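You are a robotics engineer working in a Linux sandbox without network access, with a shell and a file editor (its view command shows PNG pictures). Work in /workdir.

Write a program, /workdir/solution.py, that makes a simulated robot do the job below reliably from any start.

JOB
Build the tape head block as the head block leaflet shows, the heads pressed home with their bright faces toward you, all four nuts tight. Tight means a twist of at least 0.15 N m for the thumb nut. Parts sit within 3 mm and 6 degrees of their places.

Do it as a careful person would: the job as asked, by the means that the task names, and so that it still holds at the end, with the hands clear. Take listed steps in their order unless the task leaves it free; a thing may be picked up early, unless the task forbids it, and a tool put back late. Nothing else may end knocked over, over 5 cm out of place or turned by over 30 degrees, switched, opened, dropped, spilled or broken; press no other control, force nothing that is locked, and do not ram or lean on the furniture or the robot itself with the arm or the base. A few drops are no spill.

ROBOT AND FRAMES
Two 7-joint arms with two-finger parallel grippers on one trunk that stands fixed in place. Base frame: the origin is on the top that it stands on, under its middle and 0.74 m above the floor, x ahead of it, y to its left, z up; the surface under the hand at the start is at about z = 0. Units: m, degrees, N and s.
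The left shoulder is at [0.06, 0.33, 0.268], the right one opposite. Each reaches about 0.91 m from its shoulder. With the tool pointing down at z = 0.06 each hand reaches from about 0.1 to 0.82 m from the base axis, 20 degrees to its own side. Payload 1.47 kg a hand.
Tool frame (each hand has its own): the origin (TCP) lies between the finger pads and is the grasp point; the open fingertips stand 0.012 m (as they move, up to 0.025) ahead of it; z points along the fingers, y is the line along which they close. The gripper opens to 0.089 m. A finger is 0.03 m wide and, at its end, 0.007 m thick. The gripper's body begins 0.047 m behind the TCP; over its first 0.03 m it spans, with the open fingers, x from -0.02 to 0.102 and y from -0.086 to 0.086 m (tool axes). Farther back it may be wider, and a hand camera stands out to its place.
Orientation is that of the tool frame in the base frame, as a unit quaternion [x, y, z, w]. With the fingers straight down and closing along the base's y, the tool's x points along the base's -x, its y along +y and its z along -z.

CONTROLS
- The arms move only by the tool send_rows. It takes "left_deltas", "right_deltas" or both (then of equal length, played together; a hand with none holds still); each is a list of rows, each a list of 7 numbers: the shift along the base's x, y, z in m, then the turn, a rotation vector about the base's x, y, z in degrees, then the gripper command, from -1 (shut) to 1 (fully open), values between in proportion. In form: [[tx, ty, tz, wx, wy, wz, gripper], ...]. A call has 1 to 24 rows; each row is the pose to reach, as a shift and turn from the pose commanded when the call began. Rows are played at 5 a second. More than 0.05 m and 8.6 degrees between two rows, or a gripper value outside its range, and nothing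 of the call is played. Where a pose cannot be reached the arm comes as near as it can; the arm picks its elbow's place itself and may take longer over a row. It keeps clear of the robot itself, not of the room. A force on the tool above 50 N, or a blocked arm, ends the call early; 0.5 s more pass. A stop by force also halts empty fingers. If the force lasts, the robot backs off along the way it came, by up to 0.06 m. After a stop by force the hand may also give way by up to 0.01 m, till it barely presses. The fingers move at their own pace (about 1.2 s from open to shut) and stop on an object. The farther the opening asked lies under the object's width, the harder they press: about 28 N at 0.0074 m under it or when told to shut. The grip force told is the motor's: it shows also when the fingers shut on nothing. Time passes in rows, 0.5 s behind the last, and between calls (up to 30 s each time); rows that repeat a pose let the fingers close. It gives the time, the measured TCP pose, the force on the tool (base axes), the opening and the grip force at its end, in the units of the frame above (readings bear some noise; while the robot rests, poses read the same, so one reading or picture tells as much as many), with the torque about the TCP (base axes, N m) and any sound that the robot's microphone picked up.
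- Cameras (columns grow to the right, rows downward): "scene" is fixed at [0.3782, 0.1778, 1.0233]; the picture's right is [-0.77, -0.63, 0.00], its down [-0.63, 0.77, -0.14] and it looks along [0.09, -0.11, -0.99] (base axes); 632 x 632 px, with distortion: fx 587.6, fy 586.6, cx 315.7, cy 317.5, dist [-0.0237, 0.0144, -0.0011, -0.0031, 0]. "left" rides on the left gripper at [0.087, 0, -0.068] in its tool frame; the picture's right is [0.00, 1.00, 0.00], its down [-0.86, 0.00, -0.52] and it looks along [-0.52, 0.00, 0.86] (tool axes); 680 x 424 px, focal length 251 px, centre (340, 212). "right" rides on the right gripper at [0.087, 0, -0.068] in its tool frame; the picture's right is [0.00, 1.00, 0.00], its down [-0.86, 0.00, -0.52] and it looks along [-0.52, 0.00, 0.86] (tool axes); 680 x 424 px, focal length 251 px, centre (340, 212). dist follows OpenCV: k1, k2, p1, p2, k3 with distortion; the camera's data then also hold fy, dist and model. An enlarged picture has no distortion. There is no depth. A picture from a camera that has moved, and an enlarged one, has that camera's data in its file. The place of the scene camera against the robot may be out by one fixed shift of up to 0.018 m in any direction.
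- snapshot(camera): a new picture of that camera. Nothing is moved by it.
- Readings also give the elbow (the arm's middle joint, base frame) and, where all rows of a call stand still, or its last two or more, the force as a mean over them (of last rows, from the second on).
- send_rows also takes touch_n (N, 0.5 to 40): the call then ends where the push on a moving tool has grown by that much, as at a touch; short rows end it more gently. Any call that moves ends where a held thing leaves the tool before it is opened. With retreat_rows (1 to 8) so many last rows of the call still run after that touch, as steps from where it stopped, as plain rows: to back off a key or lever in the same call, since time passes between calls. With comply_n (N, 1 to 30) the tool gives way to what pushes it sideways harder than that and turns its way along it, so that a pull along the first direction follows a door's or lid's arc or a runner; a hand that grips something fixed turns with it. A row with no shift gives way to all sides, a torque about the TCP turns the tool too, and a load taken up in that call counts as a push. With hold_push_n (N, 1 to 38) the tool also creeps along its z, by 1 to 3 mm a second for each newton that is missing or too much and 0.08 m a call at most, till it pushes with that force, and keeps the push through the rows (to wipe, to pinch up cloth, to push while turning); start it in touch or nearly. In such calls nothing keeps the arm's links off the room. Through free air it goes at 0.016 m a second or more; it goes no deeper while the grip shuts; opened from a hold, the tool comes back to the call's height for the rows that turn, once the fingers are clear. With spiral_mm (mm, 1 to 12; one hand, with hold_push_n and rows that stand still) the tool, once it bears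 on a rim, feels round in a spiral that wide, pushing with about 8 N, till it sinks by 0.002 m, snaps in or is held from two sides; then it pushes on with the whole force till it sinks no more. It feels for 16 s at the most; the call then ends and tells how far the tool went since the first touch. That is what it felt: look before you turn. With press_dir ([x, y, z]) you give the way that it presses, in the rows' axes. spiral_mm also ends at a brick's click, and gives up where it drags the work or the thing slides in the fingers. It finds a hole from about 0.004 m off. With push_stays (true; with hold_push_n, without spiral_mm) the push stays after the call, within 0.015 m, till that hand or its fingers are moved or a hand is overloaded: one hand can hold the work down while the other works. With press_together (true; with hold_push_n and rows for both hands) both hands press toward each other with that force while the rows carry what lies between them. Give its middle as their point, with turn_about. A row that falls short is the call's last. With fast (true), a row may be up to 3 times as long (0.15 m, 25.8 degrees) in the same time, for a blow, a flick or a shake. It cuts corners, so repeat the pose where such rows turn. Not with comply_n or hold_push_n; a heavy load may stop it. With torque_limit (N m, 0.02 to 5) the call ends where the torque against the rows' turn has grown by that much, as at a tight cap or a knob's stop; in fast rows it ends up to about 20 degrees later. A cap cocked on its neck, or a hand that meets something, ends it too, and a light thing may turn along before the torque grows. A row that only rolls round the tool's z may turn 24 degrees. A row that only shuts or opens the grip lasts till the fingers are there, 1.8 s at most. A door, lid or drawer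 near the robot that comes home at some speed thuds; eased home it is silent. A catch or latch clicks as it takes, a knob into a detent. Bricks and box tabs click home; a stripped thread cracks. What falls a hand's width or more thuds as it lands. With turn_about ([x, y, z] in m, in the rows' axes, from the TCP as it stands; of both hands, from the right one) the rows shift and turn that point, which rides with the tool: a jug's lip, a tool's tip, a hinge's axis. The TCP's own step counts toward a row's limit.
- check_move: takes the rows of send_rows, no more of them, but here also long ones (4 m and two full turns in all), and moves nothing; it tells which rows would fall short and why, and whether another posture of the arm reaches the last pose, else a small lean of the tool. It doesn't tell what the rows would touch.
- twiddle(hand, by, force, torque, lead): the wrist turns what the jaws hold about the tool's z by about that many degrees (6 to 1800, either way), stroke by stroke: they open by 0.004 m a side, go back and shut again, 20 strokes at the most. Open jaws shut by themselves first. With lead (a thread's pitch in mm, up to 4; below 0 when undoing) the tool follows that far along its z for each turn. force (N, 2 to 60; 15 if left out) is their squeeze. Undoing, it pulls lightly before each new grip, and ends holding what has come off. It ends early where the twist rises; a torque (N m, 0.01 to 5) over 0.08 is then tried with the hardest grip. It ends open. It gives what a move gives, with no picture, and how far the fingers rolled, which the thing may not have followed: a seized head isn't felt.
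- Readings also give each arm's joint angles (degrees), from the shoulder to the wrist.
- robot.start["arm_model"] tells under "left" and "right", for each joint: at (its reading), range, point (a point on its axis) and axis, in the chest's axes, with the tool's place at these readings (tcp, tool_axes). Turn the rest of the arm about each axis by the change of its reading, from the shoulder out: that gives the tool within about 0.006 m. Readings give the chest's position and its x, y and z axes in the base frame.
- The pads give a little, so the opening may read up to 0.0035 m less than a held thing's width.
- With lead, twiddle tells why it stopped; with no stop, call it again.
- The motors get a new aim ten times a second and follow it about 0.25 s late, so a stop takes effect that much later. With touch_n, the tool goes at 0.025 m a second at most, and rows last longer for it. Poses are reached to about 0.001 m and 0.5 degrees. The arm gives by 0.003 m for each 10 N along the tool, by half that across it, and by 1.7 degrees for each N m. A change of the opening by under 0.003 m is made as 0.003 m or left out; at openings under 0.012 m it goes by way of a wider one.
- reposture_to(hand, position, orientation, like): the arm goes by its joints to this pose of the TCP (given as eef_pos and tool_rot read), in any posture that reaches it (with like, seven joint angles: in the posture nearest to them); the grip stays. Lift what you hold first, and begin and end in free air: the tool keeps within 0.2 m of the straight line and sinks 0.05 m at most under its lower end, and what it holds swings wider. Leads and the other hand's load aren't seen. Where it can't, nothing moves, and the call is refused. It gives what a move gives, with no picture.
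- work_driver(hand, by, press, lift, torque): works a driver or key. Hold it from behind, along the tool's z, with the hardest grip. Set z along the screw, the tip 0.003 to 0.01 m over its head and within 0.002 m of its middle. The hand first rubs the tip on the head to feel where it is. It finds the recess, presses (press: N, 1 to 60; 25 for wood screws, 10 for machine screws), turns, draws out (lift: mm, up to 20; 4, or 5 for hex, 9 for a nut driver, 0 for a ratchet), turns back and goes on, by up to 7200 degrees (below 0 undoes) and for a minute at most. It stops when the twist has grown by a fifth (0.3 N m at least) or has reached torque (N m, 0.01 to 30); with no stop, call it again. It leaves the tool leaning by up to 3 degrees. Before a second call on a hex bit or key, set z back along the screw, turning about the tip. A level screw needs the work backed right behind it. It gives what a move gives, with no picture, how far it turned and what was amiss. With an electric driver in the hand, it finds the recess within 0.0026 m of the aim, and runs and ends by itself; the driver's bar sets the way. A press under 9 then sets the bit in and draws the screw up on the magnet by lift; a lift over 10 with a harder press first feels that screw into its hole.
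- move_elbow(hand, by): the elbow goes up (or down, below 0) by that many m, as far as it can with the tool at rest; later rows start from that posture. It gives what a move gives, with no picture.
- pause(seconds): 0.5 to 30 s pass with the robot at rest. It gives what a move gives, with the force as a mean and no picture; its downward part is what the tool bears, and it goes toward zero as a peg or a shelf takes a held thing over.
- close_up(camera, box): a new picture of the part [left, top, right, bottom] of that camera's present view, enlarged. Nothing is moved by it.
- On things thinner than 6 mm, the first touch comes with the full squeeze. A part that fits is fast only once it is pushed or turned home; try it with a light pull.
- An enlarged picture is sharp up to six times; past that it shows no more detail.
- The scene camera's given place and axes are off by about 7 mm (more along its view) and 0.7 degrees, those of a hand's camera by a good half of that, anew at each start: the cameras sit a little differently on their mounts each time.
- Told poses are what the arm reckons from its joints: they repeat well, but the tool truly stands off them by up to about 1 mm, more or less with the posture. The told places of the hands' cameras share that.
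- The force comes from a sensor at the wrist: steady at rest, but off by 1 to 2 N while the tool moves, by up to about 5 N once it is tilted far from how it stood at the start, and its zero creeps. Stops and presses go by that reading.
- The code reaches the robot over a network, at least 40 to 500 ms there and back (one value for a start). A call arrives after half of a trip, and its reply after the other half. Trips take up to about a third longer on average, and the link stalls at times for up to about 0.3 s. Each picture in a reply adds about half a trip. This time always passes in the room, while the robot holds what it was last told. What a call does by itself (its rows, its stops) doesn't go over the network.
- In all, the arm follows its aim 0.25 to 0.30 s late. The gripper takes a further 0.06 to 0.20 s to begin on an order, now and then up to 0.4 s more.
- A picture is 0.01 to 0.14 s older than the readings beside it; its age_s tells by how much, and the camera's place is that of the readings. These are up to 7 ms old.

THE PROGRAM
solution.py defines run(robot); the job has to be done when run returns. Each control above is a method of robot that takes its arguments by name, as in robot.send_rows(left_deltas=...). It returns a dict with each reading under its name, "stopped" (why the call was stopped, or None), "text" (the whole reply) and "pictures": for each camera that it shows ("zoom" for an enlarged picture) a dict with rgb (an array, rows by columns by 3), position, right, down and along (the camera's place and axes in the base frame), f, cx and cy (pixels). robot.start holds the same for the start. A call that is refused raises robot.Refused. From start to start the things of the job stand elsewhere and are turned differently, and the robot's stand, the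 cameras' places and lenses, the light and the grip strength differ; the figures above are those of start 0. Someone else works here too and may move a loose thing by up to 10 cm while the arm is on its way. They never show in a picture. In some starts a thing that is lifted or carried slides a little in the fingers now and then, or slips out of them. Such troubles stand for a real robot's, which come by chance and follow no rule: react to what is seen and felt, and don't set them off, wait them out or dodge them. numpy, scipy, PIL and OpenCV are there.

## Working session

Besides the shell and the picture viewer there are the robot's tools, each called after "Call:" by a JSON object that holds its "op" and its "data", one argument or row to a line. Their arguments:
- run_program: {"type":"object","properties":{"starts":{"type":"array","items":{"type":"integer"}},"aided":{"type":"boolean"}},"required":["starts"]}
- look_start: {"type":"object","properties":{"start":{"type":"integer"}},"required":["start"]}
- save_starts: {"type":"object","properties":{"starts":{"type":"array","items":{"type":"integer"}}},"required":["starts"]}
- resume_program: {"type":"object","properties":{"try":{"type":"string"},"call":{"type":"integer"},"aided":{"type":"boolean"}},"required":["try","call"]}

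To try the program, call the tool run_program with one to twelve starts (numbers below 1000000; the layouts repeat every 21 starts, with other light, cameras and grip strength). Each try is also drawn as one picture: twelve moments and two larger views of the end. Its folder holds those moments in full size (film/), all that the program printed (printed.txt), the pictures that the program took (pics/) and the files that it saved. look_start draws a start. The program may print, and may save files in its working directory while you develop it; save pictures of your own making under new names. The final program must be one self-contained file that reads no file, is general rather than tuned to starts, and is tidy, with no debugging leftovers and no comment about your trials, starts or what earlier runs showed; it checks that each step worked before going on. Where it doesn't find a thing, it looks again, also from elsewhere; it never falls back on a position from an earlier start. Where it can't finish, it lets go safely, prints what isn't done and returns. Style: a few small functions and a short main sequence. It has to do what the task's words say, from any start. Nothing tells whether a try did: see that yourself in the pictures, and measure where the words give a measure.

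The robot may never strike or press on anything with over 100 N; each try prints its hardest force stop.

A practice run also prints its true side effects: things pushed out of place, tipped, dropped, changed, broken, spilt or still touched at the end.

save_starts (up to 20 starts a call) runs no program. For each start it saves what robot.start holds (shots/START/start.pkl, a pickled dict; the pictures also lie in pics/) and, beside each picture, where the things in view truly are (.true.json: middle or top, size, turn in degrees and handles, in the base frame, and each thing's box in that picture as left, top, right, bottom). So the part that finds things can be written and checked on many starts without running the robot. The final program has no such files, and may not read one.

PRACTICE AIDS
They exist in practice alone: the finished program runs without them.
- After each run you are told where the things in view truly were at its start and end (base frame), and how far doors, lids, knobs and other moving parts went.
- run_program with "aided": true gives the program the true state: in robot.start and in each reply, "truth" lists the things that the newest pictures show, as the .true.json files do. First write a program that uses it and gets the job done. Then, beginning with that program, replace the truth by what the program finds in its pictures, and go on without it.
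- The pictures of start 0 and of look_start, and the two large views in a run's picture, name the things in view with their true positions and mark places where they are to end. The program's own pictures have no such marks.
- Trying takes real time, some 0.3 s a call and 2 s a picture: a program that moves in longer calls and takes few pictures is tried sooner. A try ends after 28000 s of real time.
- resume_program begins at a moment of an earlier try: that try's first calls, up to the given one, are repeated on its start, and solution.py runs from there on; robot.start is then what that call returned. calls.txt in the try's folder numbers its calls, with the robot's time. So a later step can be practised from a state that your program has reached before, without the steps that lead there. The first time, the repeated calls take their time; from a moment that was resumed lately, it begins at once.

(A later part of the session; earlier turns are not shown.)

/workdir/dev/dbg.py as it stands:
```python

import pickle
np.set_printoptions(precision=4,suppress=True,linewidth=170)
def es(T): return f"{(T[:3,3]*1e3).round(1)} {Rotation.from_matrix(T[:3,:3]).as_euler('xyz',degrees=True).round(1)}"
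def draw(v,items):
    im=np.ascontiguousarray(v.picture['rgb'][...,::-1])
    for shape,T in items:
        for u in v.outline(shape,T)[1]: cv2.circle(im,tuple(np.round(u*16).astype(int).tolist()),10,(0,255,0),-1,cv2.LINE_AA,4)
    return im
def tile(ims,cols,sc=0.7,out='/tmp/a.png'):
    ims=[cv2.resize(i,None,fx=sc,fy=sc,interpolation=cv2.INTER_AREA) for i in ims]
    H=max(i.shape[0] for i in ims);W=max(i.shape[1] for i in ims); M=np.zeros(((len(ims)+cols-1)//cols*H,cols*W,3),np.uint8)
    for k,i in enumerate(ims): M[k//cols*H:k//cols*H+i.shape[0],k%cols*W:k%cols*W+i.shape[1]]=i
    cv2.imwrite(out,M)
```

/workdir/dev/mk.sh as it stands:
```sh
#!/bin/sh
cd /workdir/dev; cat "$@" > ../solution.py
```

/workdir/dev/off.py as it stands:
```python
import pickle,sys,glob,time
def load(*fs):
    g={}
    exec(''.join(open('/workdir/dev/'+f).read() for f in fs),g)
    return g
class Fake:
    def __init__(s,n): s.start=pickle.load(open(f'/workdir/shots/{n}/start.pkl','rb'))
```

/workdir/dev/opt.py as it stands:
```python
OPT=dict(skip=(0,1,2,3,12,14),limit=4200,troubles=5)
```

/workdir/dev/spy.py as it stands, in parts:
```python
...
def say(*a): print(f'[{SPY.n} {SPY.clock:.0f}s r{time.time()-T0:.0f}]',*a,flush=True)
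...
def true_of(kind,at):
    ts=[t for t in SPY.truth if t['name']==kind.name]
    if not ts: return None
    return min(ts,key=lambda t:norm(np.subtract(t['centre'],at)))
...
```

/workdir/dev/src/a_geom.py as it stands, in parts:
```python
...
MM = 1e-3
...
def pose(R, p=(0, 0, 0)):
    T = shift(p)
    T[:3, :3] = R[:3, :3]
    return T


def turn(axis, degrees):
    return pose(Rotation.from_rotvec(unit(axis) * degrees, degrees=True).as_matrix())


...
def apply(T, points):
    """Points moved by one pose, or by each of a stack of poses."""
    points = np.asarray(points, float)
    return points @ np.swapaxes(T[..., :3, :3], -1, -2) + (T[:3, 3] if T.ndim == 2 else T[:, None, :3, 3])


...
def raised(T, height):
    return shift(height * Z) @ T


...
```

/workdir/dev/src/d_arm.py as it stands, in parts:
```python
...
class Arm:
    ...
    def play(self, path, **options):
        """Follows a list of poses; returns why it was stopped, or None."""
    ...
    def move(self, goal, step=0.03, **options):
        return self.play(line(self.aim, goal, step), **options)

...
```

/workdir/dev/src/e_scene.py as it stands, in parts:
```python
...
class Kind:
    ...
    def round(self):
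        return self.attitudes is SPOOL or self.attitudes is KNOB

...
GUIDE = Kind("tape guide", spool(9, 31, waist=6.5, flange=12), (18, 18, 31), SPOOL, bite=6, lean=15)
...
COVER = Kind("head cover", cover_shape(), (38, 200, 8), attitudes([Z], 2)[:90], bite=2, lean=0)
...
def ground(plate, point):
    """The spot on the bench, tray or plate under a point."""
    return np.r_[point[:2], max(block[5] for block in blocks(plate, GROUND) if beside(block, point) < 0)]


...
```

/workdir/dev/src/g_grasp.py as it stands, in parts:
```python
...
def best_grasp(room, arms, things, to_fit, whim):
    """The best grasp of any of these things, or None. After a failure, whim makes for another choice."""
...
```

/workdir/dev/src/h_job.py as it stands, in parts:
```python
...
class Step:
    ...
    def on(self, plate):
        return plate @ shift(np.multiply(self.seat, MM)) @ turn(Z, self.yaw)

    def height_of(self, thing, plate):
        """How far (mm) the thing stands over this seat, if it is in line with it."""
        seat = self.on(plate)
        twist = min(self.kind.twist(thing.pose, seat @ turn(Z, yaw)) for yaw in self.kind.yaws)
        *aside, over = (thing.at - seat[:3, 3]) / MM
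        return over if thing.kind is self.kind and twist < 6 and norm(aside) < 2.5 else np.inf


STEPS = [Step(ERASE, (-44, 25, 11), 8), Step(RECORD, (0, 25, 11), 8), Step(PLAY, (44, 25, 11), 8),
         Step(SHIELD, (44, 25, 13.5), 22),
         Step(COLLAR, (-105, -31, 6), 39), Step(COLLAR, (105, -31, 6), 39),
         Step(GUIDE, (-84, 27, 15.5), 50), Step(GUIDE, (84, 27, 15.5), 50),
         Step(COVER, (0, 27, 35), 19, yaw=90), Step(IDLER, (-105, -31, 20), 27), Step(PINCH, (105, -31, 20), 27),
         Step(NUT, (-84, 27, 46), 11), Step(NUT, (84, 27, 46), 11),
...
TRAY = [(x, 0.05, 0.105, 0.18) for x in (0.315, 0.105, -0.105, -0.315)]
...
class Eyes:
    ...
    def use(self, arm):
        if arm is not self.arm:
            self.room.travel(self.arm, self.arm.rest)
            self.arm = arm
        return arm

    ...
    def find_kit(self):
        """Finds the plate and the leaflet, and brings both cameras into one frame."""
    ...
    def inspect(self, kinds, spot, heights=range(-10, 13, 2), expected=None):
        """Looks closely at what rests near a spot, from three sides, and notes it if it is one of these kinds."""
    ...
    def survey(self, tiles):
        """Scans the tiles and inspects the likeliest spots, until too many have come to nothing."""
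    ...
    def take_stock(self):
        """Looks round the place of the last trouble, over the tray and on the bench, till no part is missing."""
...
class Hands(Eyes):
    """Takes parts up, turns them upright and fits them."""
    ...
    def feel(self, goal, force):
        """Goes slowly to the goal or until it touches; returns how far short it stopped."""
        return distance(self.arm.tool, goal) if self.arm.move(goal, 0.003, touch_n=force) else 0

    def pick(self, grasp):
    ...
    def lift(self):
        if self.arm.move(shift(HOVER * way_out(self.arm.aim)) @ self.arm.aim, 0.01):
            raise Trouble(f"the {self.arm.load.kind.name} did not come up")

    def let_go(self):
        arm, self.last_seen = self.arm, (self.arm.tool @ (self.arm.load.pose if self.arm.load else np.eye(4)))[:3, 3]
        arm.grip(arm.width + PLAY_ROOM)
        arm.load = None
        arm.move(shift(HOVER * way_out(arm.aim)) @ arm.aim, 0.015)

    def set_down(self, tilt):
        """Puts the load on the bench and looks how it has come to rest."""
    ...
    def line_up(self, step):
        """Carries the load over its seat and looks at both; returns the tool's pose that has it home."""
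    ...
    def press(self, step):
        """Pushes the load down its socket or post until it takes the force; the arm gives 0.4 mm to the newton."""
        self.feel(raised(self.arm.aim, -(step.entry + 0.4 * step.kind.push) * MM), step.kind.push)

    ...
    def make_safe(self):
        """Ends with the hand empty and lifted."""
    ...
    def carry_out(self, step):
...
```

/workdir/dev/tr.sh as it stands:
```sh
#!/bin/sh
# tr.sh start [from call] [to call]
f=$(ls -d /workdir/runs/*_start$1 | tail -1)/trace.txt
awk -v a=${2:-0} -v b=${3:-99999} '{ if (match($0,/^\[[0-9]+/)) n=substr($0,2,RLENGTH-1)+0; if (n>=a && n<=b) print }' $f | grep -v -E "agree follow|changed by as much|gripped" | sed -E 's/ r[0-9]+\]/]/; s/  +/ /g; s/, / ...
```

```bash
cd /workdir/dev; cat > x5.py <<'E'

def cover_test(robot):
    h=Hands(robot); h.find_kit(); h.use(h.left); room=h.room; rng=np.random.default_rng()
    h.survey(TRAY[1:3]) if False else None
    for t in robot.start['truth']:
        if t['name']=='tape guide': h.inspect([GUIDE],ground(room.plate,np.array(t['centre'])))
    h.survey([])
    h.take_stock=lambda: (h.use(h.left), h.survey([(*apply(inv(room.plate),h.last_seen)[:2],0.12,0.12)]))
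    h.missing=lambda: Counter([GUIDE,GUIDE,COVER])-Counter(t.kind for t in room.known)
    for i in (6,7): h.carry_out(STEPS[i])
    step=STEPS[8]; seat=step.on(room.plate)
    def check(tag):
        h.let_go()
        t=h.inspect([COVER],seat[:3,3]-0.004*Z,range(-2,23),seat); tr=true_of(COVER,seat[:3,3])
        hh=step.height_of(t,room.plate) if t else 99
        say('RESULT',tag,round(hh,1),tr and (tr['centre'][2],tr['tilt'])); return t,hh
    for n in range(60):
        try:
            SPY.troubles=0
            if not [t for t in room.loose if t.kind is COVER]: h.make_safe(); h.take_stock()
            g=best_grasp(room,(h.left,),[t for t in room.loose if t.kind is COVER],True,0)
            h.pick(g); h.lift()
            if g.tilt is not None: h.set_down(g.tilt); continue
            goal=h.line_up(step); arm=h.arm
            e=rng.uniform(-1,1,3)*(0.6,0.6,0.35); goal=pose(turn(Z,e[2])@goal,goal[:3,3]+(e[0]*MM,e[1]*MM,0))
            S='ABC'[n%3]
            arm.move(raised(goal,0.027),0.01)
            if S=='C': arm.move(goal,0.003,touch_n=6,comply_n=1); short=(arm.tool-goal)[2,3]
            else: short=h.feel(goal,4 if S=='A' else 2.5)
            if short>0.016:
                arm.play([arm.aim]*5,hold_push_n=10,spiral_mm=3); S+='s'
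            elif S=='A': h.press(step)
            t,hh=check(f'{S} {e.round(2).tolist()} short {short*1e3:.1f}')
            if 2.5<hh<16:
                h.pick(best_grasp(room,(h.left,),[t],True,0)); h.feel(raised(arm.aim,-0.02),10); t,hh=check('re10')
            if 2.5<hh<16:
                h.pick(best_grasp(room,(h.left,),[t],True,0)); h.feel(raised(arm.aim,-0.025),25); t,hh=check('re25')
        except Trouble as tr: print('Trying again',tr)
def choose(robot):
    s=[t for t in robot.start['truth'] if t['name']=='hum shield']
    if s and min(norm(np.subtract(s[0]['centre'][:2],p)) for p in ((0.188,-0.063),(0.189,0.043),(0.28,0.051),(0.11,-0.031)))<0.003: return cover_test
E
./py - <<'E'
from lab import *
for n in range(21):
    import json
    T=json.load(open(f'/workdir/shots/{n}/pics/000_scene.true.json')); T=T['things'] if isinstance(T,dict) else T
    print(n,[t['centre'][:2] for t in T if t['name']=='hum shield'],sum(t['name']=='tape guide' for t in T),end='; ')
E
echo "OPT=dict(limit=3900,troubles=8)" > opt.py; ./mk.sh src/*.py dbg.py opt.py spy.py x5.py
```

```text
0 [[0.188, -0.063]] 2; 1 [[0.103, 0.01]] 2; 2 [[0.152, -0.01]] 2; 3 [[0.115, -0.066]] 2; 4 [[0.419, 0.108]] 2; 5 [[0.18, -0.091]] 2; 6 [[0.168, -0.03]] 2; 7 [[0.138, 0.058]] 2; 8 [[0.179, -0.115]] 2; 9 [[0.316, 0.111]] 2; 10 [[0.21, -0.087]] 2; 11 [[0.43, 0.097]] 2; 12 [[0.189, 0.043]] 2; 13 [[0.156, 0.044]] 2; 14 [[0.11, 0.029]] 2; 15 [[0.118, 0.06]] 2; 16 [[0.28, 0.051]] 2; 17 [[0.135, -0.098]] 2; 18 [[0.11, -0.031]] 2; 19 [[0.135, -0.075]] 2; 20 [[0.187, -0.01]] 2; 
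```

Call:
{"op": "run_program", "data": {
  "starts": [231,252,243,247,249,214,240,221,233,244,246,229],
  "aided": true
}}

```text
start 231: the program ran to its end; ended at 1798 s after 872 calls; force stops 0; side effects: heads cover is still touched; picture: runs/022_start231/film.png
truly, at the start (base frame, m): hum shield middle [0.188, -0.063, 0.024], turned 155.0 degrees; tape guide middle [0.594, -0.171, 0.026], turned 30.0 degrees; nylon collar middle [0.676, 0.017, 0.016], turned 9.0 degrees; tape guide middle [0.275, -0.063, 0.026], turned -1.0 degrees; nylon collar middle [0.263, 0.003, 0.016], turned -165.0 degrees; idler roller middle [0.687, -0.048, 0.018], turned -119.0 degrees; pinch roller middle [0.205, 0.045, 0.018], turned 180.0 degrees; head cover middle [0.465, -0.125, 0.027], turned 180.0 degrees; erase head middle [0.729, -0.144, 0.021], turned 81.0 degrees; record head middle [0.739, 0.007, 0.021], turned 24.0 degrees; play head middle [0.828, -0.02, 0.021], turned 78.0 degrees; thumb nut middle [0.792, -0.13, 0.017], turned 172.0 degrees; thumb nut middle [0.164, -0.13, 0.017], turned 85.0 degrees; thumb nut middle [0.618, -0.096, 0.017], turned 129.0 degrees; thumb nut middle [0.46, -0.197, 0.017], turned -76.0 degrees; head block leaflet middle [0.465, -0.332, 0.133], turned 180.0 degrees
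truly, at the end (base frame, m): hum shield middle [0.188, -0.063, 0.024], turned 155.0 degrees; tape guide middle [0.381, -0.032, 0.046], turned -70.0 degrees; nylon collar middle [0.676, 0.017, 0.016], turned 9.0 degrees; tape guide middle [0.549, -0.032, 0.046], turned -44.0 degrees; nylon collar middle [0.263, 0.003, 0.016], turned -165.0 degrees; idler roller middle [0.687, -0.048, 0.018], turned -119.0 degrees; pinch roller middle [0.205, 0.045, 0.018], turned 180.0 degrees; head cover middle [0.466, -0.032, 0.111], turned -180.0 degrees; erase head middle [0.729, -0.145, 0.02], turned 81.0 degrees; record head middle [0.738, 0.006, 0.02], turned 24.0 degrees; play head middle [0.828, -0.021, 0.02], turned 78.0 degrees; thumb nut middle [0.792, -0.13, 0.017], turned 172.0 degrees; thumb nut middle [0.164, -0.13, 0.017], turned 85.0 degrees; thumb nut middle [0.618, -0.096, 0.017], turned 129.0 degrees; thumb nut middle [0.46, -0.197, 0.017], turned -76.0 degrees; head block plate middle [0.465, -0.005, 0.045], turned 180.0 degrees
2 done; 2 retries; cut off 3900

start 252: the program ran to its end; ended at 1069 s after 335 calls; force stops 0; side effects: none; picture: runs/022_start252/film.png
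truly, at the start (base frame, m): hum shield middle [0.188, -0.063, 0.024], turned 155.0 degrees; tape guide middle [0.594, -0.171, 0.026], turned 30.0 degrees; nylon collar middle [0.676, 0.017, 0.016], turned 9.0 degrees; tape guide middle [0.275, -0.063, 0.026], turned -1.0 degrees; nylon collar middle [0.263, 0.003, 0.016], turned -165.0 degrees; idler roller middle [0.687, -0.048, 0.018], turned -119.0 degrees; pinch roller middle [0.205, 0.045, 0.018], turned 180.0 degrees; head cover middle [0.465, -0.125, 0.027], turned 180.0 degrees; erase head middle [0.729, -0.144, 0.021], turned 81.0 degrees; record head middle [0.739, 0.007, 0.021], turned 24.0 degrees; play head middle [0.828, -0.02, 0.021], turned 78.0 degrees; thumb nut middle [0.792, -0.13, 0.017], turned 172.0 degrees; thumb nut middle [0.164, -0.13, 0.017], turned 85.0 degrees; thumb nut middle [0.618, -0.096, 0.017], turned 129.0 degrees; thumb nut middle [0.46, -0.197, 0.017], turned -76.0 degrees; head block leaflet middle [0.465, -0.332, 0.133], turned 180.0 degrees
truly, at the end (base frame, m): hum shield middle [0.188, -0.063, 0.024], turned 155.0 degrees; tape guide middle [0.549, -0.032, 0.046], turned 111.0 degrees; nylon collar middle [0.676, 0.017, 0.016], turned 9.0 degrees; tape guide middle [0.229, -0.024, 0.026], turned -4.0 degrees; nylon collar middle [0.263, 0.003, 0.016], turned -165.0 degrees; idler roller middle [0.687, -0.048, 0.018], turned -119.0 degrees; pinch roller middle [0.205, 0.045, 0.018], turned 180.0 degrees; head cover middle [0.465, -0.125, 0.027], turned 180.0 degrees; erase head middle [0.729, -0.145, 0.02], turned 81.0 degrees; record head middle [0.738, 0.006, 0.02], turned 24.0 degrees; play head middle [0.828, -0.021, 0.02], turned 78.0 degrees; thumb nut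 middle [0.792, -0.13, 0.017], turned 172.0 degrees; thumb nut middle [0.164, -0.13, 0.017], turned 85.0 degrees; thumb nut middle [0.618, -0.096, 0.017], turned 129.0 degrees; thumb nut middle [0.46, -0.197, 0.017], turned -76.0 degrees; head block plate middle [0.465, -0.005, 0.045], turned 180.0 degrees
1 done; 9 retries; cut off 2168

start 243: the program ran to its end; ended at 1799 s after 796 calls; force stops 0; side effects: none; picture: runs/022_start243/film.png
truly, at the start (base frame, m): hum shield middle [0.189, 0.043, 0.024], turned 121.0 degrees; tape guide middle [0.496, -0.167, 0.026], turned 169.0 degrees; nylon collar middle [0.744, -0.178, 0.016], turned -174.0 degrees; tape guide middle [0.382, -0.196, 0.026], turned 174.0 degrees; nylon collar middle [0.308, -0.031, 0.016], turned -107.0 degrees; idler roller middle [0.861, -0.101, 0.018], turned -120.0 degrees; pinch roller middle [0.284, 0.049, 0.018], turned 42.0 degrees; head cover middle [0.515, -0.125, 0.027], turned 180.0 degrees; erase head middle [0.806, 0.017, 0.021], turned 37.0 degrees; record head middle [0.79, -0.148, 0.021], turned 168.0 degrees; play head middle [0.713, 0.019, 0.021], turned -125.0 degrees; thumb nut middle [0.74, -0.121, 0.017], turned 12.0 degrees; thumb nut middle [0.192, -0.066, 0.017], turned 22.0 degrees; thumb nut middle [0.695, -0.075, 0.017], turned 180.0 degrees; thumb nut middle [0.619, -0.185, 0.017], turned 42.0 degrees; head block plate middle [0.515, -0.005, 0.045], turned 180.0 degrees
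truly, at the end (base frame, m): hum shield middle [0.189, 0.043, 0.024], turned 121.0 degrees; tape guide middle [0.431, -0.032, 0.046], turned 141.0 degrees; nylon collar middle [0.744, -0.178, 0.016], turned -174.0 degrees; tape guide middle [0.599, -0.033, 0.046], turned -76.0 degrees; nylon collar middle [0.308, -0.031, 0.016], turned -107.0 degrees; idler roller middle [0.861, -0.101, 0.018], turned -120.0 degrees; pinch roller middle [0.284, 0.049, 0.018], turned 42.0 degrees; head cover middle [0.515, -0.032, 0.066], turned 179.0 degrees; erase head middle [0.805, 0.017, 0.02], turned 37.0 degrees; record head middle [0.789, -0.148, 0.02], turned 168.0 degrees; play head middle [0.712, 0.018, 0.02], turned -125.0 degrees; thumb nut middle [0.74, -0.121, 0.017], turned 12.0 degrees; thumb nut middle [0.192, -0.066, 0.017], turned 22.0 degrees; thumb nut middle [0.695, -0.075, 0.017], turned 180.0 degrees; thumb nut middle [0.619, -0.185, 0.017], turned 42.0 degrees; head block plate middle [0.515, -0.005, 0.045], turned 180.0 degrees
2 done; 0 retries; cut off 3905

start 247: the program ran to its end; ended at 1805 s after 908 calls; force stops 0; side effects: none; picture: runs/022_start247/film.png
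truly, at the start (base frame, m): hum shield middle [0.28, 0.051, 0.024], turned 180.0 degrees; tape guide middle [0.474, -0.19, 0.026], turned 5.0 degrees; nylon collar middle [0.68, 0.008, 0.016], turned 72.0 degrees; tape guide middle [0.349, -0.187, 0.026], turned -171.0 degrees; nylon collar middle [0.24, -0.053, 0.016], turned -41.0 degrees; idler roller middle [0.694, -0.11, 0.018], turned 31.0 degrees; pinch roller middle [0.205, 0.045, 0.018], turned 180.0 degrees; head cover middle [0.465, -0.125, 0.027], turned 180.0 degrees; erase head middle [0.752, -0.159, 0.021], turned 115.0 degrees; record head middle [0.814, -0.064, 0.021], turned -6.0 degrees; play head middle [0.768, -0.115, 0.021], turned -122.0 degrees; thumb nut middle [0.773, 0.024, 0.017], turned -54.0 degrees; thumb nut middle [0.363, 0.088, 0.011], turned 111.0 degrees; thumb nut middle [0.6, -0.118, 0.017], turned 46.0 degrees; thumb nut middle [0.299, -0.089, 0.017], turned 167.0 degrees; head block leaflet middle [0.416, -0.329, 0.133], turned -178.0 degrees
truly, at the end (base frame, m): hum shield middle [0.28, 0.051, 0.024], turned 180.0 degrees; tape guide middle [0.381, -0.032, 0.046], turned 5.0 degrees; nylon collar middle [0.68, 0.008, 0.016], turned 72.0 degrees; tape guide middle [0.549, -0.032, 0.046], turned -63.0 degrees; nylon collar middle [0.24, -0.053, 0.016], turned -41.0 degrees; idler roller middle [0.694, -0.11, 0.018], turned 31.0 degrees; pinch roller middle [0.205, 0.045, 0.018], turned 180.0 degrees; head cover middle [0.465, -0.033, 0.066], turned 180.0 degrees; erase head middle [0.751, -0.158, 0.02], turned 115.0 degrees; record head middle [0.813, -0.064, 0.02], turned -6.0 degrees; play head middle [0.769, -0.114, 0.02], turned -122.0 degrees; thumb nut middle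 [0.773, 0.024, 0.017], turned -54.0 degrees; thumb nut middle [0.363, 0.088, 0.011], turned 112.0 degrees; thumb nut middle [0.6, -0.118, 0.017], turned 46.0 degrees; thumb nut middle [0.299, -0.089, 0.017], turned 167.0 degrees; head block plate middle [0.465, -0.005, 0.045], turned 180.0 degrees
2 done; 0 retries; cut off 3902

start 249: the program ran to its end; ended at 878 s after 356 calls; force stops 0; side effects: none; picture: runs/022_start249/film.png
truly, at the start (base frame, m): hum shield middle [0.11, -0.031, 0.024], turned 179.0 degrees; tape guide middle [0.609, -0.094, 0.026], turned -77.0 degrees; nylon collar middle [0.613, 0.089, 0.01], turned 15.0 degrees; tape guide middle [0.311, -0.164, 0.026], turned -32.0 degrees; nylon collar middle [0.242, 0.012, 0.016], turned -93.0 degrees; idler roller middle [0.807, 0.059, 0.018], turned 48.0 degrees; pinch roller middle [0.256, -0.06, 0.018], turned 15.0 degrees; head cover middle [0.465, -0.125, 0.027], turned 180.0 degrees; erase head middle [0.794, -0.038, 0.021], turned -72.0 degrees; record head middle [0.636, 0.018, 0.021], turned 69.0 degrees; play head middle [0.759, -0.132, 0.021], turned -109.0 degrees; thumb nut middle [0.72, -0.067, 0.017], turned 22.0 degrees; thumb nut middle [0.256, 0.061, 0.017], turned -157.0 degrees; thumb nut middle [0.582, -0.181, 0.017], turned -127.0 degrees; thumb nut middle [0.532, -0.208, 0.012], turned -31.0 degrees; head block leaflet middle [0.476, -0.339, 0.133], turned 180.0 degrees
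truly, at the end (base frame, m): hum shield middle [0.11, -0.031, 0.024], turned 179.0 degrees; tape guide middle [0.38, -0.032, 0.046], turned 166.0 degrees; nylon collar middle [0.613, 0.089, 0.01], turned 15.0 degrees; tape guide middle [0.549, -0.032, 0.046], turned 60.0 degrees; nylon collar middle [0.242, 0.012, 0.016], turned -93.0 degrees; idler roller middle [0.807, 0.059, 0.018], turned 48.0 degrees; pinch roller middle [0.256, -0.06, 0.018], turned 15.0 degrees; head cover middle [0.465, -0.033, 0.066], turned 180.0 degrees; erase head middle [0.794, -0.037, 0.02], turned -72.0 degrees; record head middle [0.635, 0.017, 0.02], turned 69.0 degrees; play head middle [0.759, -0.133, 0.02], turned -109.0 degrees; thumb nut middle [0.72, -0.067, 0.017], turned 22.0 degrees; thumb nut middle [0.256, 0.061, 0.017], turned -157.0 degrees; thumb nut middle [0.582, -0.181, 0.017], turned -127.0 degrees; thumb nut middle [0.532, -0.208, 0.011], turned -31.0 degrees; head block plate middle [0.465, -0.005, 0.045], turned 180.0 degrees
2 done; 2 retries; AttributeError: 'NoneType' object has no attribute 'thing' 1841

start 214: the program ran to its end; ended at 1888 s after 723 calls; force stops 0; side effects: none; picture: runs/022_start214/film.png
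truly, at the start (base frame, m): hum shield middle [0.419, 0.108, 0.013], turned -7.0 degrees; tape guide middle [0.645, -0.01, 0.026], turned 180.0 degrees; nylon collar middle [0.606, 0.078, 0.016], turned -170.0 degrees; tape guide middle [0.248, -0.09, 0.026], turned -154.0 degrees; nylon collar middle [0.258, -0.048, 0.016], turned 91.0 degrees; idler roller middle [0.782, -0.075, 0.018], turned -71.0 degrees; pinch roller middle [0.205, 0.045, 0.018], turned 180.0 degrees; head cover middle [0.465, -0.125, 0.027], turned 180.0 degrees; erase head middle [0.806, -0.016, 0.021], turned -49.0 degrees; record head middle [0.713, -0.008, 0.021], turned -89.0 degrees; play head middle [0.706, -0.043, 0.021], turned -3.0 degrees; thumb nut middle [0.695, -0.153, 0.017], turned 105.0 degrees; thumb nut middle [0.15, -0.009, 0.017], turned 147.0 degrees; thumb nut middle [0.628, -0.135, 0.017], turned 171.0 degrees; thumb nut middle [0.51, -0.177, 0.017], turned -145.0 degrees; head block leaflet middle [0.436, -0.345, 0.133], turned 180.0 degrees
truly, at the end (base frame, m): hum shield middle [0.422, -0.032, 0.044], turned -180.0 degrees; tape guide middle [0.381, -0.033, 0.046], turned -62.0 degrees; nylon collar middle [0.36, 0.026, 0.036], turned 133.0 degrees; tape guide middle [0.549, -0.033, 0.046], turned -159.0 degrees; nylon collar middle [0.57, 0.025, 0.036], turned -38.0 degrees; idler roller middle [0.782, -0.075, 0.018], turned -71.0 degrees; pinch roller middle [0.205, 0.045, 0.018], turned 180.0 degrees; head cover middle [0.464, -0.033, 0.066], turned 180.0 degrees; erase head middle [0.509, -0.031, 0.037], turned -180.0 degrees; record head middle [0.465, -0.031, 0.037], turned -179.0 degrees; play head middle [0.421, -0.031, 0.037], turned -180.0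 degrees; thumb nut middle [0.695, -0.153, 0.017], turned 105.0 degrees; thumb nut middle [0.15, -0.009, 0.017], turned 147.0 degrees; thumb nut middle [0.628, -0.135, 0.017], turned 171.0 degrees; thumb nut middle [0.51, -0.177, 0.017], turned -145.0 degrees; head block plate middle [0.465, -0.005, 0.045], turned 180.0 degrees
8 done; 8 retries; cut off 3902

start 240: the program ran to its end; ended at 1915 s after 706 calls; force stops 0; side effects: heads idler is still touched; picture: runs/022_start240/film.png
truly, at the start (base frame, m): hum shield middle [0.316, 0.111, 0.014], turned -22.0 degrees; tape guide middle [0.667, -0.163, 0.026], turned 42.0 degrees; nylon collar middle [0.546, 0.095, 0.009], turned 176.0 degrees; tape guide middle [0.428, -0.171, 0.026], turned -19.0 degrees; nylon collar middle [0.209, -0.009, 0.016], turned 164.0 degrees; idler roller middle [0.743, -0.11, 0.018], turned 159.0 degrees; pinch roller middle [0.252, 0.047, 0.018], turned 82.0 degrees; head cover middle [0.465, -0.125, 0.027], turned 180.0 degrees; erase head middle [0.793, -0.094, 0.021], turned 151.0 degrees; record head middle [0.831, -0.023, 0.022], turned -66.0 degrees; play head middle [0.82, 0.053, 0.021], turned 178.0 degrees; thumb nut middle [0.704, -0.038, 0.017], turned -120.0 degrees; thumb nut middle [0.11, -0.057, 0.017], turned 107.0 degrees; thumb nut middle [0.562, -0.197, 0.017], turned -34.0 degrees; thumb nut middle [0.312, -0.101, 0.017], turned 119.0 degrees; head block leaflet middle [0.466, -0.33, 0.133], turned -179.0 degrees
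truly, at the end (base frame, m): hum shield middle [0.421, -0.031, 0.044], turned -180.0 degrees; tape guide middle [0.381, -0.032, 0.046], turned 79.0 degrees; nylon collar middle [0.36, 0.026, 0.036], turned -48.0 degrees; tape guide middle [0.549, -0.033, 0.046], turned -110.0 degrees; nylon collar middle [0.571, 0.026, 0.036], turned -29.0 degrees; idler roller middle [0.568, 0.164, 0.008], turned -90.0 degrees; pinch roller middle [0.252, 0.047, 0.018], turned 82.0 degrees; head cover middle [0.465, -0.032, 0.066], turned -180.0 degrees; record head middle [0.465, -0.031, 0.037], turned -180.0 degrees; play head middle [0.421, -0.031, 0.037], turned 180.0 degrees; thumb nut middle [0.704, -0.038, 0.017], turned -120.0 degrees; thumb nut middle [0.11, -0.057, 0.017], turned 107.0 degrees; thumb nut middle [0.562, -0.197, 0.017], turned -34.0 degrees; thumb nut middle [0.312, -0.101, 0.017], turned 119.0 degrees; head block plate middle [0.465, -0.005, 0.045], turned 180.0 degrees; head block tray middle [0.465, -0.06, 0.011], turned 180.0 degrees
9 done; 3 retries; cut off 3900

start 221: the program ran to its end; ended at 1902 s after 783 calls; force stops 0; side effects: none; picture: runs/022_start221/film.png
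truly, at the start (base frame, m): hum shield middle [0.43, 0.097, 0.018], turned 164.0 degrees; tape guide middle [0.424, -0.197, 0.026], turned 168.0 degrees; nylon collar middle [0.795, 0.059, 0.016], turned 121.0 degrees; tape guide middle [0.286, -0.154, 0.026], turned -162.0 degrees; nylon collar middle [0.204, -0.021, 0.016], turned -13.0 degrees; idler roller middle [0.703, -0.035, 0.018], turned 117.0 degrees; pinch roller middle [0.205, 0.045, 0.018], turned 180.0 degrees; head cover middle [0.465, -0.125, 0.027], turned 180.0 degrees; erase head middle [0.687, 0.021, 0.02], turned 56.0 degrees; record head middle [0.773, -0.049, 0.02], turned -38.0 degrees; play head middle [0.793, -0.126, 0.02], turned 91.0 degrees; thumb nut middle [0.705, -0.169, 0.017], turned -69.0 degrees; thumb nut middle [0.237, -0.123, 0.017], turned 130.0 degrees; thumb nut middle [0.633, -0.117, 0.017], turned -48.0 degrees; thumb nut middle [0.321, -0.11, 0.017], turned 126.0 degrees; head block plate middle [0.465, -0.005, 0.045], turned 180.0 degrees
truly, at the end (base frame, m): hum shield middle [0.421, -0.031, 0.044], turned 180.0 degrees; tape guide middle [0.549, -0.033, 0.046], turned -162.0 degrees; nylon collar middle [0.36, 0.026, 0.036], turned -14.0 degrees; tape guide middle [0.381, -0.033, 0.046], turned -123.0 degrees; nylon collar middle [0.57, 0.025, 0.036], turned -74.0 degrees; idler roller middle [0.7, -0.038, 0.018], turned 109.0 degrees; pinch roller middle [0.205, 0.045, 0.018], turned 180.0 degrees; head cover middle [0.464, -0.032, 0.066], turned 180.0 degrees; erase head middle [0.509, -0.031, 0.037], turned 180.0 degrees; record head middle [0.465, -0.031, 0.037], turned 180.0 degrees; thumb nut middle [0.705, -0.169, 0.017], turned -69.0 degrees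; thumb nut middle [0.237, -0.123, 0.017], turned 130.0 degrees; thumb nut middle [0.633, -0.117, 0.017], turned -48.0 degrees; thumb nut middle [0.321, -0.11, 0.017], turned 126.0 degrees; head block plate middle [0.465, -0.005, 0.045], turned 180.0 degrees; head block tray middle [0.465, -0.06, 0.011], turned 180.0 degrees
9 done; 6 retries; cut off 3903

start 233: the program ran to its end; ended at 1715 s after 607 calls; force stops 0; side effects: none; picture: runs/022_start233/film.png
truly, at the start (base frame, m): hum shield middle [0.152, -0.01, 0.024], turned 4.0 degrees; tape guide middle [0.619, -0.17, 0.026], turned -133.0 degrees; nylon collar middle [0.791, -0.127, 0.016], turned -38.0 degrees; tape guide middle [0.335, -0.102, 0.026], turned 53.0 degrees; nylon collar middle [0.234, -0.042, 0.016], turned -38.0 degrees; idler roller middle [0.735, -0.116, 0.018], turned -162.0 degrees; pinch roller middle [0.205, 0.045, 0.018], turned 180.0 degrees; head cover middle [0.465, -0.125, 0.027], turned 180.0 degrees; erase head middle [0.807, 0.091, 0.013], turned -2.0 degrees; record head middle [0.655, 0.003, 0.02], turned -166.0 degrees; play head middle [0.822, -0.024, 0.02], turned 154.0 degrees; thumb nut middle [0.736, -0.168, 0.017], turned -169.0 degrees; thumb nut middle [0.119, 0.089, 0.011], turned -165.0 degrees; thumb nut middle [0.522, -0.185, 0.017], turned 21.0 degrees; thumb nut middle [0.294, -0.02, 0.017], turned -93.0 degrees; head block plate middle [0.465, -0.005, 0.045], turned 180.0 degrees
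truly, at the end (base frame, m): hum shield middle [0.152, -0.01, 0.024], turned 4.0 degrees; tape guide middle [0.619, -0.17, 0.026], turned -133.0 degrees; nylon collar middle [0.791, -0.127, 0.016], turned -38.0 degrees; tape guide middle [0.335, -0.102, 0.026], turned 53.0 degrees; nylon collar middle [0.234, -0.042, 0.016], turned -38.0 degrees; idler roller middle [0.735, -0.116, 0.018], turned -162.0 degrees; pinch roller middle [0.205, 0.045, 0.018], turned 180.0 degrees; head cover middle [0.465, -0.125, 0.027], turned 180.0 degrees; erase head middle [0.509, -0.031, 0.037], turned -180.0 degrees; record head middle [0.465, -0.031, 0.037], turned 180.0 degrees; play head middle [0.552, 0.144, 0.01], turned -5.0 degrees; thumb nut middle [0.736, -0.168, 0.017], turned -169.0 degrees; thumb nut middle [0.119, 0.089, 0.011], turned -165.0 degrees; thumb nut middle [0.522, -0.185, 0.017], turned 21.0 degrees; thumb nut middle [0.294, -0.02, 0.017], turned -93.0 degrees; head block plate middle [0.465, -0.005, 0.045], turned 180.0 degrees
2 done; 9 retries; cut off 3703

start 244: the program ran to its end; ended at 1855 s after 661 calls; force stops 0; side effects: none; picture: runs/022_start244/film.png
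truly, at the start (base frame, m): hum shield middle [0.156, 0.044, 0.024], turned 94.0 degrees; tape guide middle [0.591, -0.105, 0.026], turned 178.0 degrees; nylon collar middle [0.641, 0.02, 0.016], turned -126.0 degrees; tape guide middle [0.485, -0.219, 0.009], turned -179.0 degrees; nylon collar middle [0.218, -0.056, 0.016], turned 76.0 degrees; idler roller middle [0.805, -0.017, 0.018], turned 46.0 degrees; pinch roller middle [0.205, 0.045, 0.018], turned 180.0 degrees; head cover middle [0.465, -0.125, 0.027], turned 180.0 degrees; erase head middle [0.686, -0.058, 0.021], turned -144.0 degrees; record head middle [0.83, 0.052, 0.021], turned -38.0 degrees; play head middle [0.61, 0.099, 0.015], turned 150.0 degrees; thumb nut middle [0.778, -0.113, 0.017], turned 118.0 degrees; thumb nut middle [0.137, -0.08, 0.017], turned -157.0 degrees; thumb nut middle [0.635, -0.153, 0.017], turned 64.0 degrees; thumb nut middle [0.384, -0.174, 0.017], turned 33.0 degrees; head block leaflet middle [0.453, -0.333, 0.133], turned -179.0 degrees
truly, at the end (base frame, m): hum shield middle [0.156, 0.044, 0.024], turned 94.0 degrees; tape guide middle [0.591, -0.105, 0.026], turned 178.0 degrees; nylon collar middle [0.641, 0.02, 0.016], turned -126.0 degrees; tape guide middle [0.485, -0.219, 0.009], turned -179.0 degrees; nylon collar middle [0.218, -0.056, 0.016], turned 76.0 degrees; idler roller middle [0.805, -0.017, 0.018], turned 46.0 degrees; pinch roller middle [0.205, 0.045, 0.018], turned 180.0 degrees; head cover middle [0.465, -0.125, 0.027], turned 180.0 degrees; erase head middle [0.509, -0.031, 0.037], turned -180.0 degrees; record head middle [0.561, 0.165, 0.015], turned 89.0 degrees; play head middle [0.61, 0.099, 0.015], turned 150.0 degrees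; thumb nut middle [0.778, -0.113, 0.017], turned 118.0 degrees; thumb nut middle [0.137, -0.08, 0.017], turned -157.0 degrees; thumb nut middle [0.635, -0.153, 0.017], turned 64.0 degrees; thumb nut middle [0.384, -0.174, 0.017], turned 33.0 degrees; head block plate middle [0.465, -0.005, 0.045], turned 180.0 degrees
truly, parts that move: reel deck zero button slides from 0 (shut) to 2 (open) mm: -0 at the start, -0 to -0 on the way, -0 at the end
1 done; 3 retries; cut off 3900

start 246: the program ran to its end; ended at 1791 s after 712 calls; force stops 0; side effects: none; picture: runs/022_start246/film.png
truly, at the start (base frame, m): hum shield middle [0.118, 0.06, 0.024], turned 150.0 degrees; tape guide middle [0.332, -0.146, 0.026], turned -64.0 degrees; nylon collar middle [0.737, -0.087, 0.016], turned -114.0 degrees; tape guide middle [0.285, -0.01, 0.026], turned 180.0 degrees; nylon collar middle [0.22, -0.019, 0.016], turned 162.0 degrees; idler roller middle [0.809, -0.046, 0.018], turned -22.0 degrees; pinch roller middle [0.234, 0.05, 0.018], turned -55.0 degrees; head cover middle [0.465, -0.125, 0.027], turned 180.0 degrees; erase head middle [0.83, 0.099, 0.015], turned 179.0 degrees; record head middle [0.53, 0.091, 0.011], turned 91.0 degrees; play head middle [0.805, 0.011, 0.021], turned -36.0 degrees; thumb nut middle [0.692, -0.162, 0.017], turned -142.0 degrees; thumb nut middle [0.231, -0.15, 0.017], turned 79.0 degrees; thumb nut middle [0.394, -0.21, 0.011], turned -130.0 degrees; thumb nut middle [0.287, -0.16, 0.017], turned -160.0 degrees; head block leaflet middle [0.478, -0.335, 0.133], turned 180.0 degrees
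truly, at the end (base frame, m): hum shield middle [0.118, 0.06, 0.024], turned 150.0 degrees; tape guide middle [0.332, -0.146, 0.026], turned -64.0 degrees; nylon collar middle [0.737, -0.087, 0.016], turned -114.0 degrees; tape guide middle [0.285, -0.01, 0.026], turned 180.0 degrees; nylon collar middle [0.22, -0.019, 0.016], turned 162.0 degrees; idler roller middle [0.809, -0.046, 0.018], turned -22.0 degrees; pinch roller middle [0.234, 0.05, 0.018], turned -55.0 degrees; head cover middle [0.465, -0.125, 0.027], turned 180.0 degrees; erase head middle [0.509, -0.031, 0.037], turned 180.0 degrees; record head middle [0.465, -0.031, 0.037], turned -179.0 degrees; play head middle [0.564, 0.165, 0.015], turned 75.0 degrees; thumb nut middle [0.692, -0.162, 0.017], turned -142.0 degrees; thumb nut middle [0.231, -0.15, 0.017], turned 79.0 degrees; thumb nut middle [0.394, -0.21, 0.011], turned -129.0 degrees; thumb nut middle [0.287, -0.16, 0.017], turned -160.0 degrees; head block plate middle [0.465, -0.005, 0.045], turned 180.0 degrees
2 done; 9 retries; cut off 3791

start 229: the program ran to its end; ended at 1879 s after 740 calls; force stops 0; side effects: heads pinch is still touched; picture: runs/022_start229/film.png
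truly, at the start (base frame, m): hum shield middle [0.135, -0.075, 0.024], turned -2.0 degrees; tape guide middle [0.592, -0.13, 0.026], turned -4.0 degrees; nylon collar middle [0.629, 0.019, 0.016], turned -122.0 degrees; tape guide middle [0.292, -0.122, 0.026], turned 170.0 degrees; nylon collar middle [0.216, -0.049, 0.016], turned -109.0 degrees; idler roller middle [0.741, -0.124, 0.018], turned 141.0 degrees; pinch roller middle [0.228, 0.04, 0.018], turned 45.0 degrees; head cover middle [0.465, -0.125, 0.027], turned 180.0 degrees; erase head middle [0.779, -0.049, 0.021], turned 92.0 degrees; record head middle [0.45, 0.091, 0.01], turned 90.0 degrees; play head middle [0.848, 0.101, 0.011], turned -86.0 degrees; thumb nut middle [0.801, 0.031, 0.017], turned -27.0 degrees; thumb nut middle [0.233, -0.131, 0.017], turned 89.0 degrees; thumb nut middle [0.655, -0.143, 0.017], turned 33.0 degrees; thumb nut middle [0.271, -0.024, 0.017], turned -31.0 degrees; head block leaflet middle [0.414, -0.331, 0.133], turned -178.0 degrees
truly, at the end (base frame, m): tape guide middle [0.381, -0.032, 0.046], turned 164.0 degrees; nylon collar middle [0.36, 0.025, 0.036], turned -158.0 degrees; tape guide middle [0.549, -0.033, 0.046], turned -80.0 degrees; idler roller middle [0.57, 0.025, 0.05], turned -171.0 degrees; pinch roller middle [0.36, 0.026, 0.101], turned 163.0 degrees; head cover middle [0.466, -0.033, 0.066], turned 180.0 degrees; erase head middle [0.509, -0.031, 0.037], turned 179.0 degrees; record head middle [0.465, -0.031, 0.037], turned -179.0 degrees; play head middle [0.421, -0.031, 0.037], turned -180.0 degrees; thumb nut middle [0.801, 0.031, 0.017], turned -27.0 degrees; thumb nut middle [0.233, -0.131, 0.017], turned 89.0 degrees; thumb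 nut middle [0.655, -0.143, 0.017], turned 33.0 degrees; thumb nut middle [0.271, -0.024, 0.017], turned -31.0 degrees; head block plate middle [0.465, -0.006, 0.045], turned 180.0 degrees; head block tray middle [0.465, -0.06, 0.011], turned 180.0 degrees; head block leaflet middle [0.414, -0.331, 0.133], turned -178.0 degrees
10 done; 2 retries; cut off 3902
```

```bash
cd /workdir; cat runs/022*/trace.txt | grep RESULT | sed -E 's/.*RESULT //' | awk '{k=$1; h=$(NF-2); n[k]++; if(h>2.5||h<-2.5){b[k]++; print}} END{for(k in n) print k,n[k],b[k]+0}'; grep -h RESULT runs/022*/trace.txt | grep -E " re[12]" | sed -E 's/.*RESULT //'; cat runs/022*/trace.txt | grep RESULT | grep short | sed -E 's/.*RESULT //' | awk '{printf "%s:%s ",$1,$6}'; echo; for s in 231 252 249; do dev/tr.sh $s 0 9999 130 | grep -B1 Trying | grep -v "^--" | head -8; done
```

```text
B [0.3, -0.4, -0.3] short 6.9 10.3 (0.075, 0)
re10 10.0 (0.075, 0)
B [0.07, 0.25, -0.16] short 15.9 19.6 (0.085, 0)
C [0.41, -0.06, 0.02] short 10.0 inf (0.075, 0)
A [0.57, -0.3, 0.31] short 9.2 5.8 (0.07, 3)
A [0.18, -0.4, -0.06] short 12.5 20.1 (0.085, 0)
A [0.51, 0.59, -0.33] short 14.9 19.7 (0.085, 0)
C [-0.44, -0.31, 0.04] short 5.9 6.1 (0.07, 3)
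Cs [-0.26, 0.04, 0.15] short 20.0 inf (0.075, 7)
B [-0.19, -0.53, 0.3] short 9.2 2.8 (0.066, 0)
re10 2.6 (0.066, 0)
re25 2.8 (0.066, 0)
C [0.25, 0.3, -0.09] short 10.2 10.4 (0.075, 0)
re10 inf (0.075, 2)
Cs [0.19, 0.31, -0.15] short 19.1 inf (0.075, 0)
A [0.01, 0.11, 0.07] short 10.1 2.9 (0.066, 0)
A [-0.35, -0.49, -0.29] short 0.4 2.9 (0.066, 0)
Bs [-0.11, -0.48, 0.22] short 19.8 3.4 (0.066, 0)
C [0.12, -0.29, -0.22] short 9.6 11.8 (0.075, 0)
Bs [0.47, -0.36, 0.29] short 18.3 2.6 (0.066, 0)
Cs 2 2
re10 9 3
A 31 5
B 22 3
C 29 4
re25 2 1
As 2 0
Bs 11 2
re10 10.0 (0.075, 0)
re25 0.9 (0.066, 0)
re10 0.7 (0.066, 0)
re10 1.5 (0.066, 0)
re10 2.6 (0.066, 0)
re25 2.8 (0.066, 0)
re10 inf (0.075, 2)
re10 0.7 (0.066, 0)
re10 2.1 (0.066, 0)
re10 0.5 (0.066, 0)
re10 0.7 (0.066, 0)
A:9.0 B:6.9 C:2.7 A:0.0 B:15.9 C:10.0 A:9.6 B:1.9 C:6.6 A:9.2 B:1.2 C:0.7 A:15.7 B:10.4 C:1.8 A:9.9 B:1.1 C:0.8 A:0.0 Bs:19.9 C:0.0 A:12.5 B:0.0 C:0.9 A:14.9 B:9.1 C:1.5 As:19.8 B:9.5 C:0.8 A:0.0 B:1.6 C:1.5 A:9.8 B:9.2 C:1.5 A:11.2 B:1.8 C:0.9 A:0.8 B:10.5 C:0.2 A:2.3 Bs:21.1 C:5.9 A:0.0 B:10.3 C:1.4 A:9.5 B:1.5 C:1.1 A:0.0 Bs:19.6 Cs:20.0 Bs:20.9 C:1.1 A:1.9 B:3.2 C:0.8 A:10.0 B:1.7 A:9.2 B:10.2 C:0.6 A:8.4 B:9.2 C:2.7 As:19.5 B:0.3 C:10.2 A:11.4 Bs:18.6 Cs:19.1 A:0.4 Bs:19.8 C:6.6 A:9.5 Bs:19.9 C:10.1 A:10.1 B:1.4 C:1.4 A:0.4 Bs:21.2 C:1.3 A:0.0 Bs:19.8 C:9.6 A:8.4 Bs:18.3 A:9.9 B:1.7 C:1.1 A:0.0 Bs:19.2 C:9.8 A:9.6 
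[130 279s] > {}  the held thing left the tool F [0.0,-0.0,-0.0]
Trying again:  the held thing left the tool; the commanded pose is now the measured one.
[156 356s] short 5.8
Trying again: the fingers met something on their way to the tape guide.
[137 318s] DONE tape guide
Trying again: no tape guide can be found.
[184 482s] see erase head [632.8,53.8,16.2] t90 y2 err [-96.4,202.8,-3.8] true t90 y81.0 5 0.43
Trying again: no tape guide can be found.
[205 571s] see nylon collar [626.6,59.8,21.4] t90 y97 err [-49.4,42.8,5.4] true t0 y9.0 -1 0.39
Trying again: no tape guide can be found.
[224 648s] see nylon collar [464.3,-3.2,28.8] t90 y87 err [201.3,-6.2,12.8] true t0 y-165.0 -1 0.38
Trying again: no tape guide can be found.
[294 684s] > {}  the held thing left the tool F [-1.0,0.0,0.0]
Trying again the head cover did not come up
[305 710s] see head cover [496.0,164.3,-0.6] t0 y0 err [31.0,197.3,-66.6] true t0 y180.0 0 0.00
Trying again the head cover is not where it was set down
```

```bash
cd /workdir; for s in 214 240 221 233 244 246 229; do echo "== $s $(dev/tr.sh $s | grep -E 'stock missing' | head -1)"; dev/tr.sh $s 0 9999 112 | grep -B1 -E "Trying|Stopped|Could not|Error" | grep -v "^--" | sed -E 's/Trying again: +/   !! /; s/; the commanded.*//' | grep -v "> {}  the held"; done
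```

```text
== 214 [208 614s] stock missing [] 15
[467 1204s] see hum shield [565.2,186.1,12.5] t0 y57 err [-2.8,-1.9,-1.5] true t0 y56.0 25 0.47
   !! the hum shield is not where it was set down.
[523 1351s] short 6.3
   !! the fingers met something on their way to the nylon collar.
[539 1401s] short 7.2
   !! the fingers met something on their way to the nylon collar.
[556 1451s] short 8.1
   !! the fingers met something on their way to the nylon collar.
[571 1497s] short 8.0
   !! the fingers met something on their way to the nylon collar.
[588 1548s] short 8.0
   !! the fingers met something on their way to the nylon collar.
[603 1592s] short 6.1
   !! the fingers met something on their way to the nylon collar.
[621 1646s] short 7.8
   !! the fingers met something on their way to the nylon collar.
== 240 [223 687s] stock missing [] 15
[244 743s] see erase head [569.1,222.2,13.7] t90 y75 err [2.9,0.2,3.7] true t90 y-106.0 29 0.55
   !! the erase head is not where it was set down.
[338 952s] follow record head [829.6,-25.6,21.6] t115 y-155 err [1.1,-5.9,2.3] true t93 y-67.0
   !! the jaws did not close on the record head.
[527 1470s] agree refind [213.2,-7.4,15.5] 0.17
   !! the nylon collar is no longer where it was.
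== 221 [263 764s] stock missing [] 15
[452 1158s] PICK play head right cost 6.6 w22/22 tilt 31 camz -0.50 s 4 d 0.0 put 60
   !! there is no free way for the right hand.
[465 1186s] PICK play head right cost 6.8 w22/22 tilt 31 camz -0.50 s 4 d 0.0 put 60
   !! there is no free way for the right hand.
[472 1203s] PICK play head right cost 6.9 w22/22 tilt 31 camz -0.50 s 4 d 0.0 put 60
   !! there is no free way for the right hand.
[479 1218s] PICK play head right cost 8.8 w22/22 tilt 31 camz -0.50 s 0 d -3.0 put 60
   !! there is no free way for the right hand.
   !! the idler roller did not come up.
[745 1788s] see idler roller [483.4,185.0,21.7] t90 y120 err [-216.6,223.0,3.7] true t0 y109.0 -51 0.11
   !! the idler roller is not where it was set down.
== 233 [223 650s] stock missing [] 15
[260 747s] see erase head [546.0,180.8,11.3] t90 y48 err [1.0,2.5,0.3] true t90 y-146.0 -5 0.37
   !! the erase head is not where it was set down.
[330 925s] see erase head [488.8,-32.4,41.9] t90 y85 err [-1.2,-1.1,0.9] true t90 y-80.0 -5 0.37
   !! the erase head is not home.
[345 981s] short 12.3
   !! the fingers met something on their way to the erase head.
[362 1042s] short 14.3
   !! the fingers met something on their way to the erase head.
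[378 1103s] short 12.5
   !! the fingers met something on their way to the erase head.
[429 1248s] see erase head [544.8,173.3,15.7] t0 y-11 err [5.8,2.3,0.7] true t90 y-105.0 -16 0.31
   !! the erase head is not where it was set down.
   !! the held thing left the tool
   !! the held thing left the tool
   !! the held thing left the tool
== 244 [324 948s] stock missing ['thumb nut'] 14
[345 1002s] see erase head [578.0,185.1,15.4] t0 y86 err [7.0,-8.9,0.4] true t90 y0.0 -4 0.38
   !! the erase head is not where it was set down.
[516 1526s] see erase head [544.1,173.9,10.4] t90 y-108 err [6.3,-2.8,-0.6] true t90 y84.0 17 0.49
   !! the erase head is not where it was set down.
[542 1607s] PICK erase head left cost 5.2 w21/21 tilt 30 camz -0.50 s 4 d 2.5 put 60
   !! the left hand did not get where it was sent.
== 246 [262 733s] stock missing [] 15
[303 836s] see erase head [580.3,181.5,6.1] t90 y-120 err [-0.2,-7.5,-4.9] true t90 y-19.0 -2 0.39
   !! the erase head is not where it was set down.
[335 916s] see erase head [545.6,174.2,10.7] t90 y-98 err [3.6,-1.3,-0.3] true t90 y94.0 20 0.51
   !! the erase head is not where it was set down.
[366 988s] see erase head [546.0,182.9,10.6] t90 y49 err [4.0,3.3,-0.4] true t90 y54.0 11 0.46
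   !! the erase head is not where it was set down.
[396 1067s] see erase head [545.9,170.6,10.4] t90 y74 err [6.2,-3.1,-0.6] true t90 y86.0 3 0.42
   !! the erase head is not where it was set down.
[427 1142s] see erase head [545.5,172.5,5.2] t90 y59 err [-2.0,-0.5,-5.8] true t90 y60.0 16 0.49
   !! the erase head is not where it was set down.
[459 1222s] see erase head [546.3,183.3,11.2] t90 y-144 err [2.7,2.1,0.2] true t90 y-156.0 12 0.47
   !! the erase head is not where it was set down.
   !! the erase head did not come up.
[635 1633s] > {} heard: thud |  the held thing left the tool F [1.0,1.0,0.0]
   !! the held thing left the tool
[679 1743s] follow play head [803.2,7.6,19.8] t90 y-36 err [-0.4,-0.2,-0.2] true t90 y-36.0
   !! the right hand did not get where it was sent.
== 229 [239 692s] stock missing [] 15
[278 793s] see erase head [575.8,184.3,5.0] t90 y-108 err [-3.9,-2.4,-6.0] true t90 y-20.0 -3 0.38
   !! the erase head is not where it was set down.
[542 1426s] follow nylon collar [217.3,-48.2,15.3] t0 y61 err [1.3,0.8,-0.7] true t0 y-109.0
   !! the jaws did not close on the nylon collar.
```

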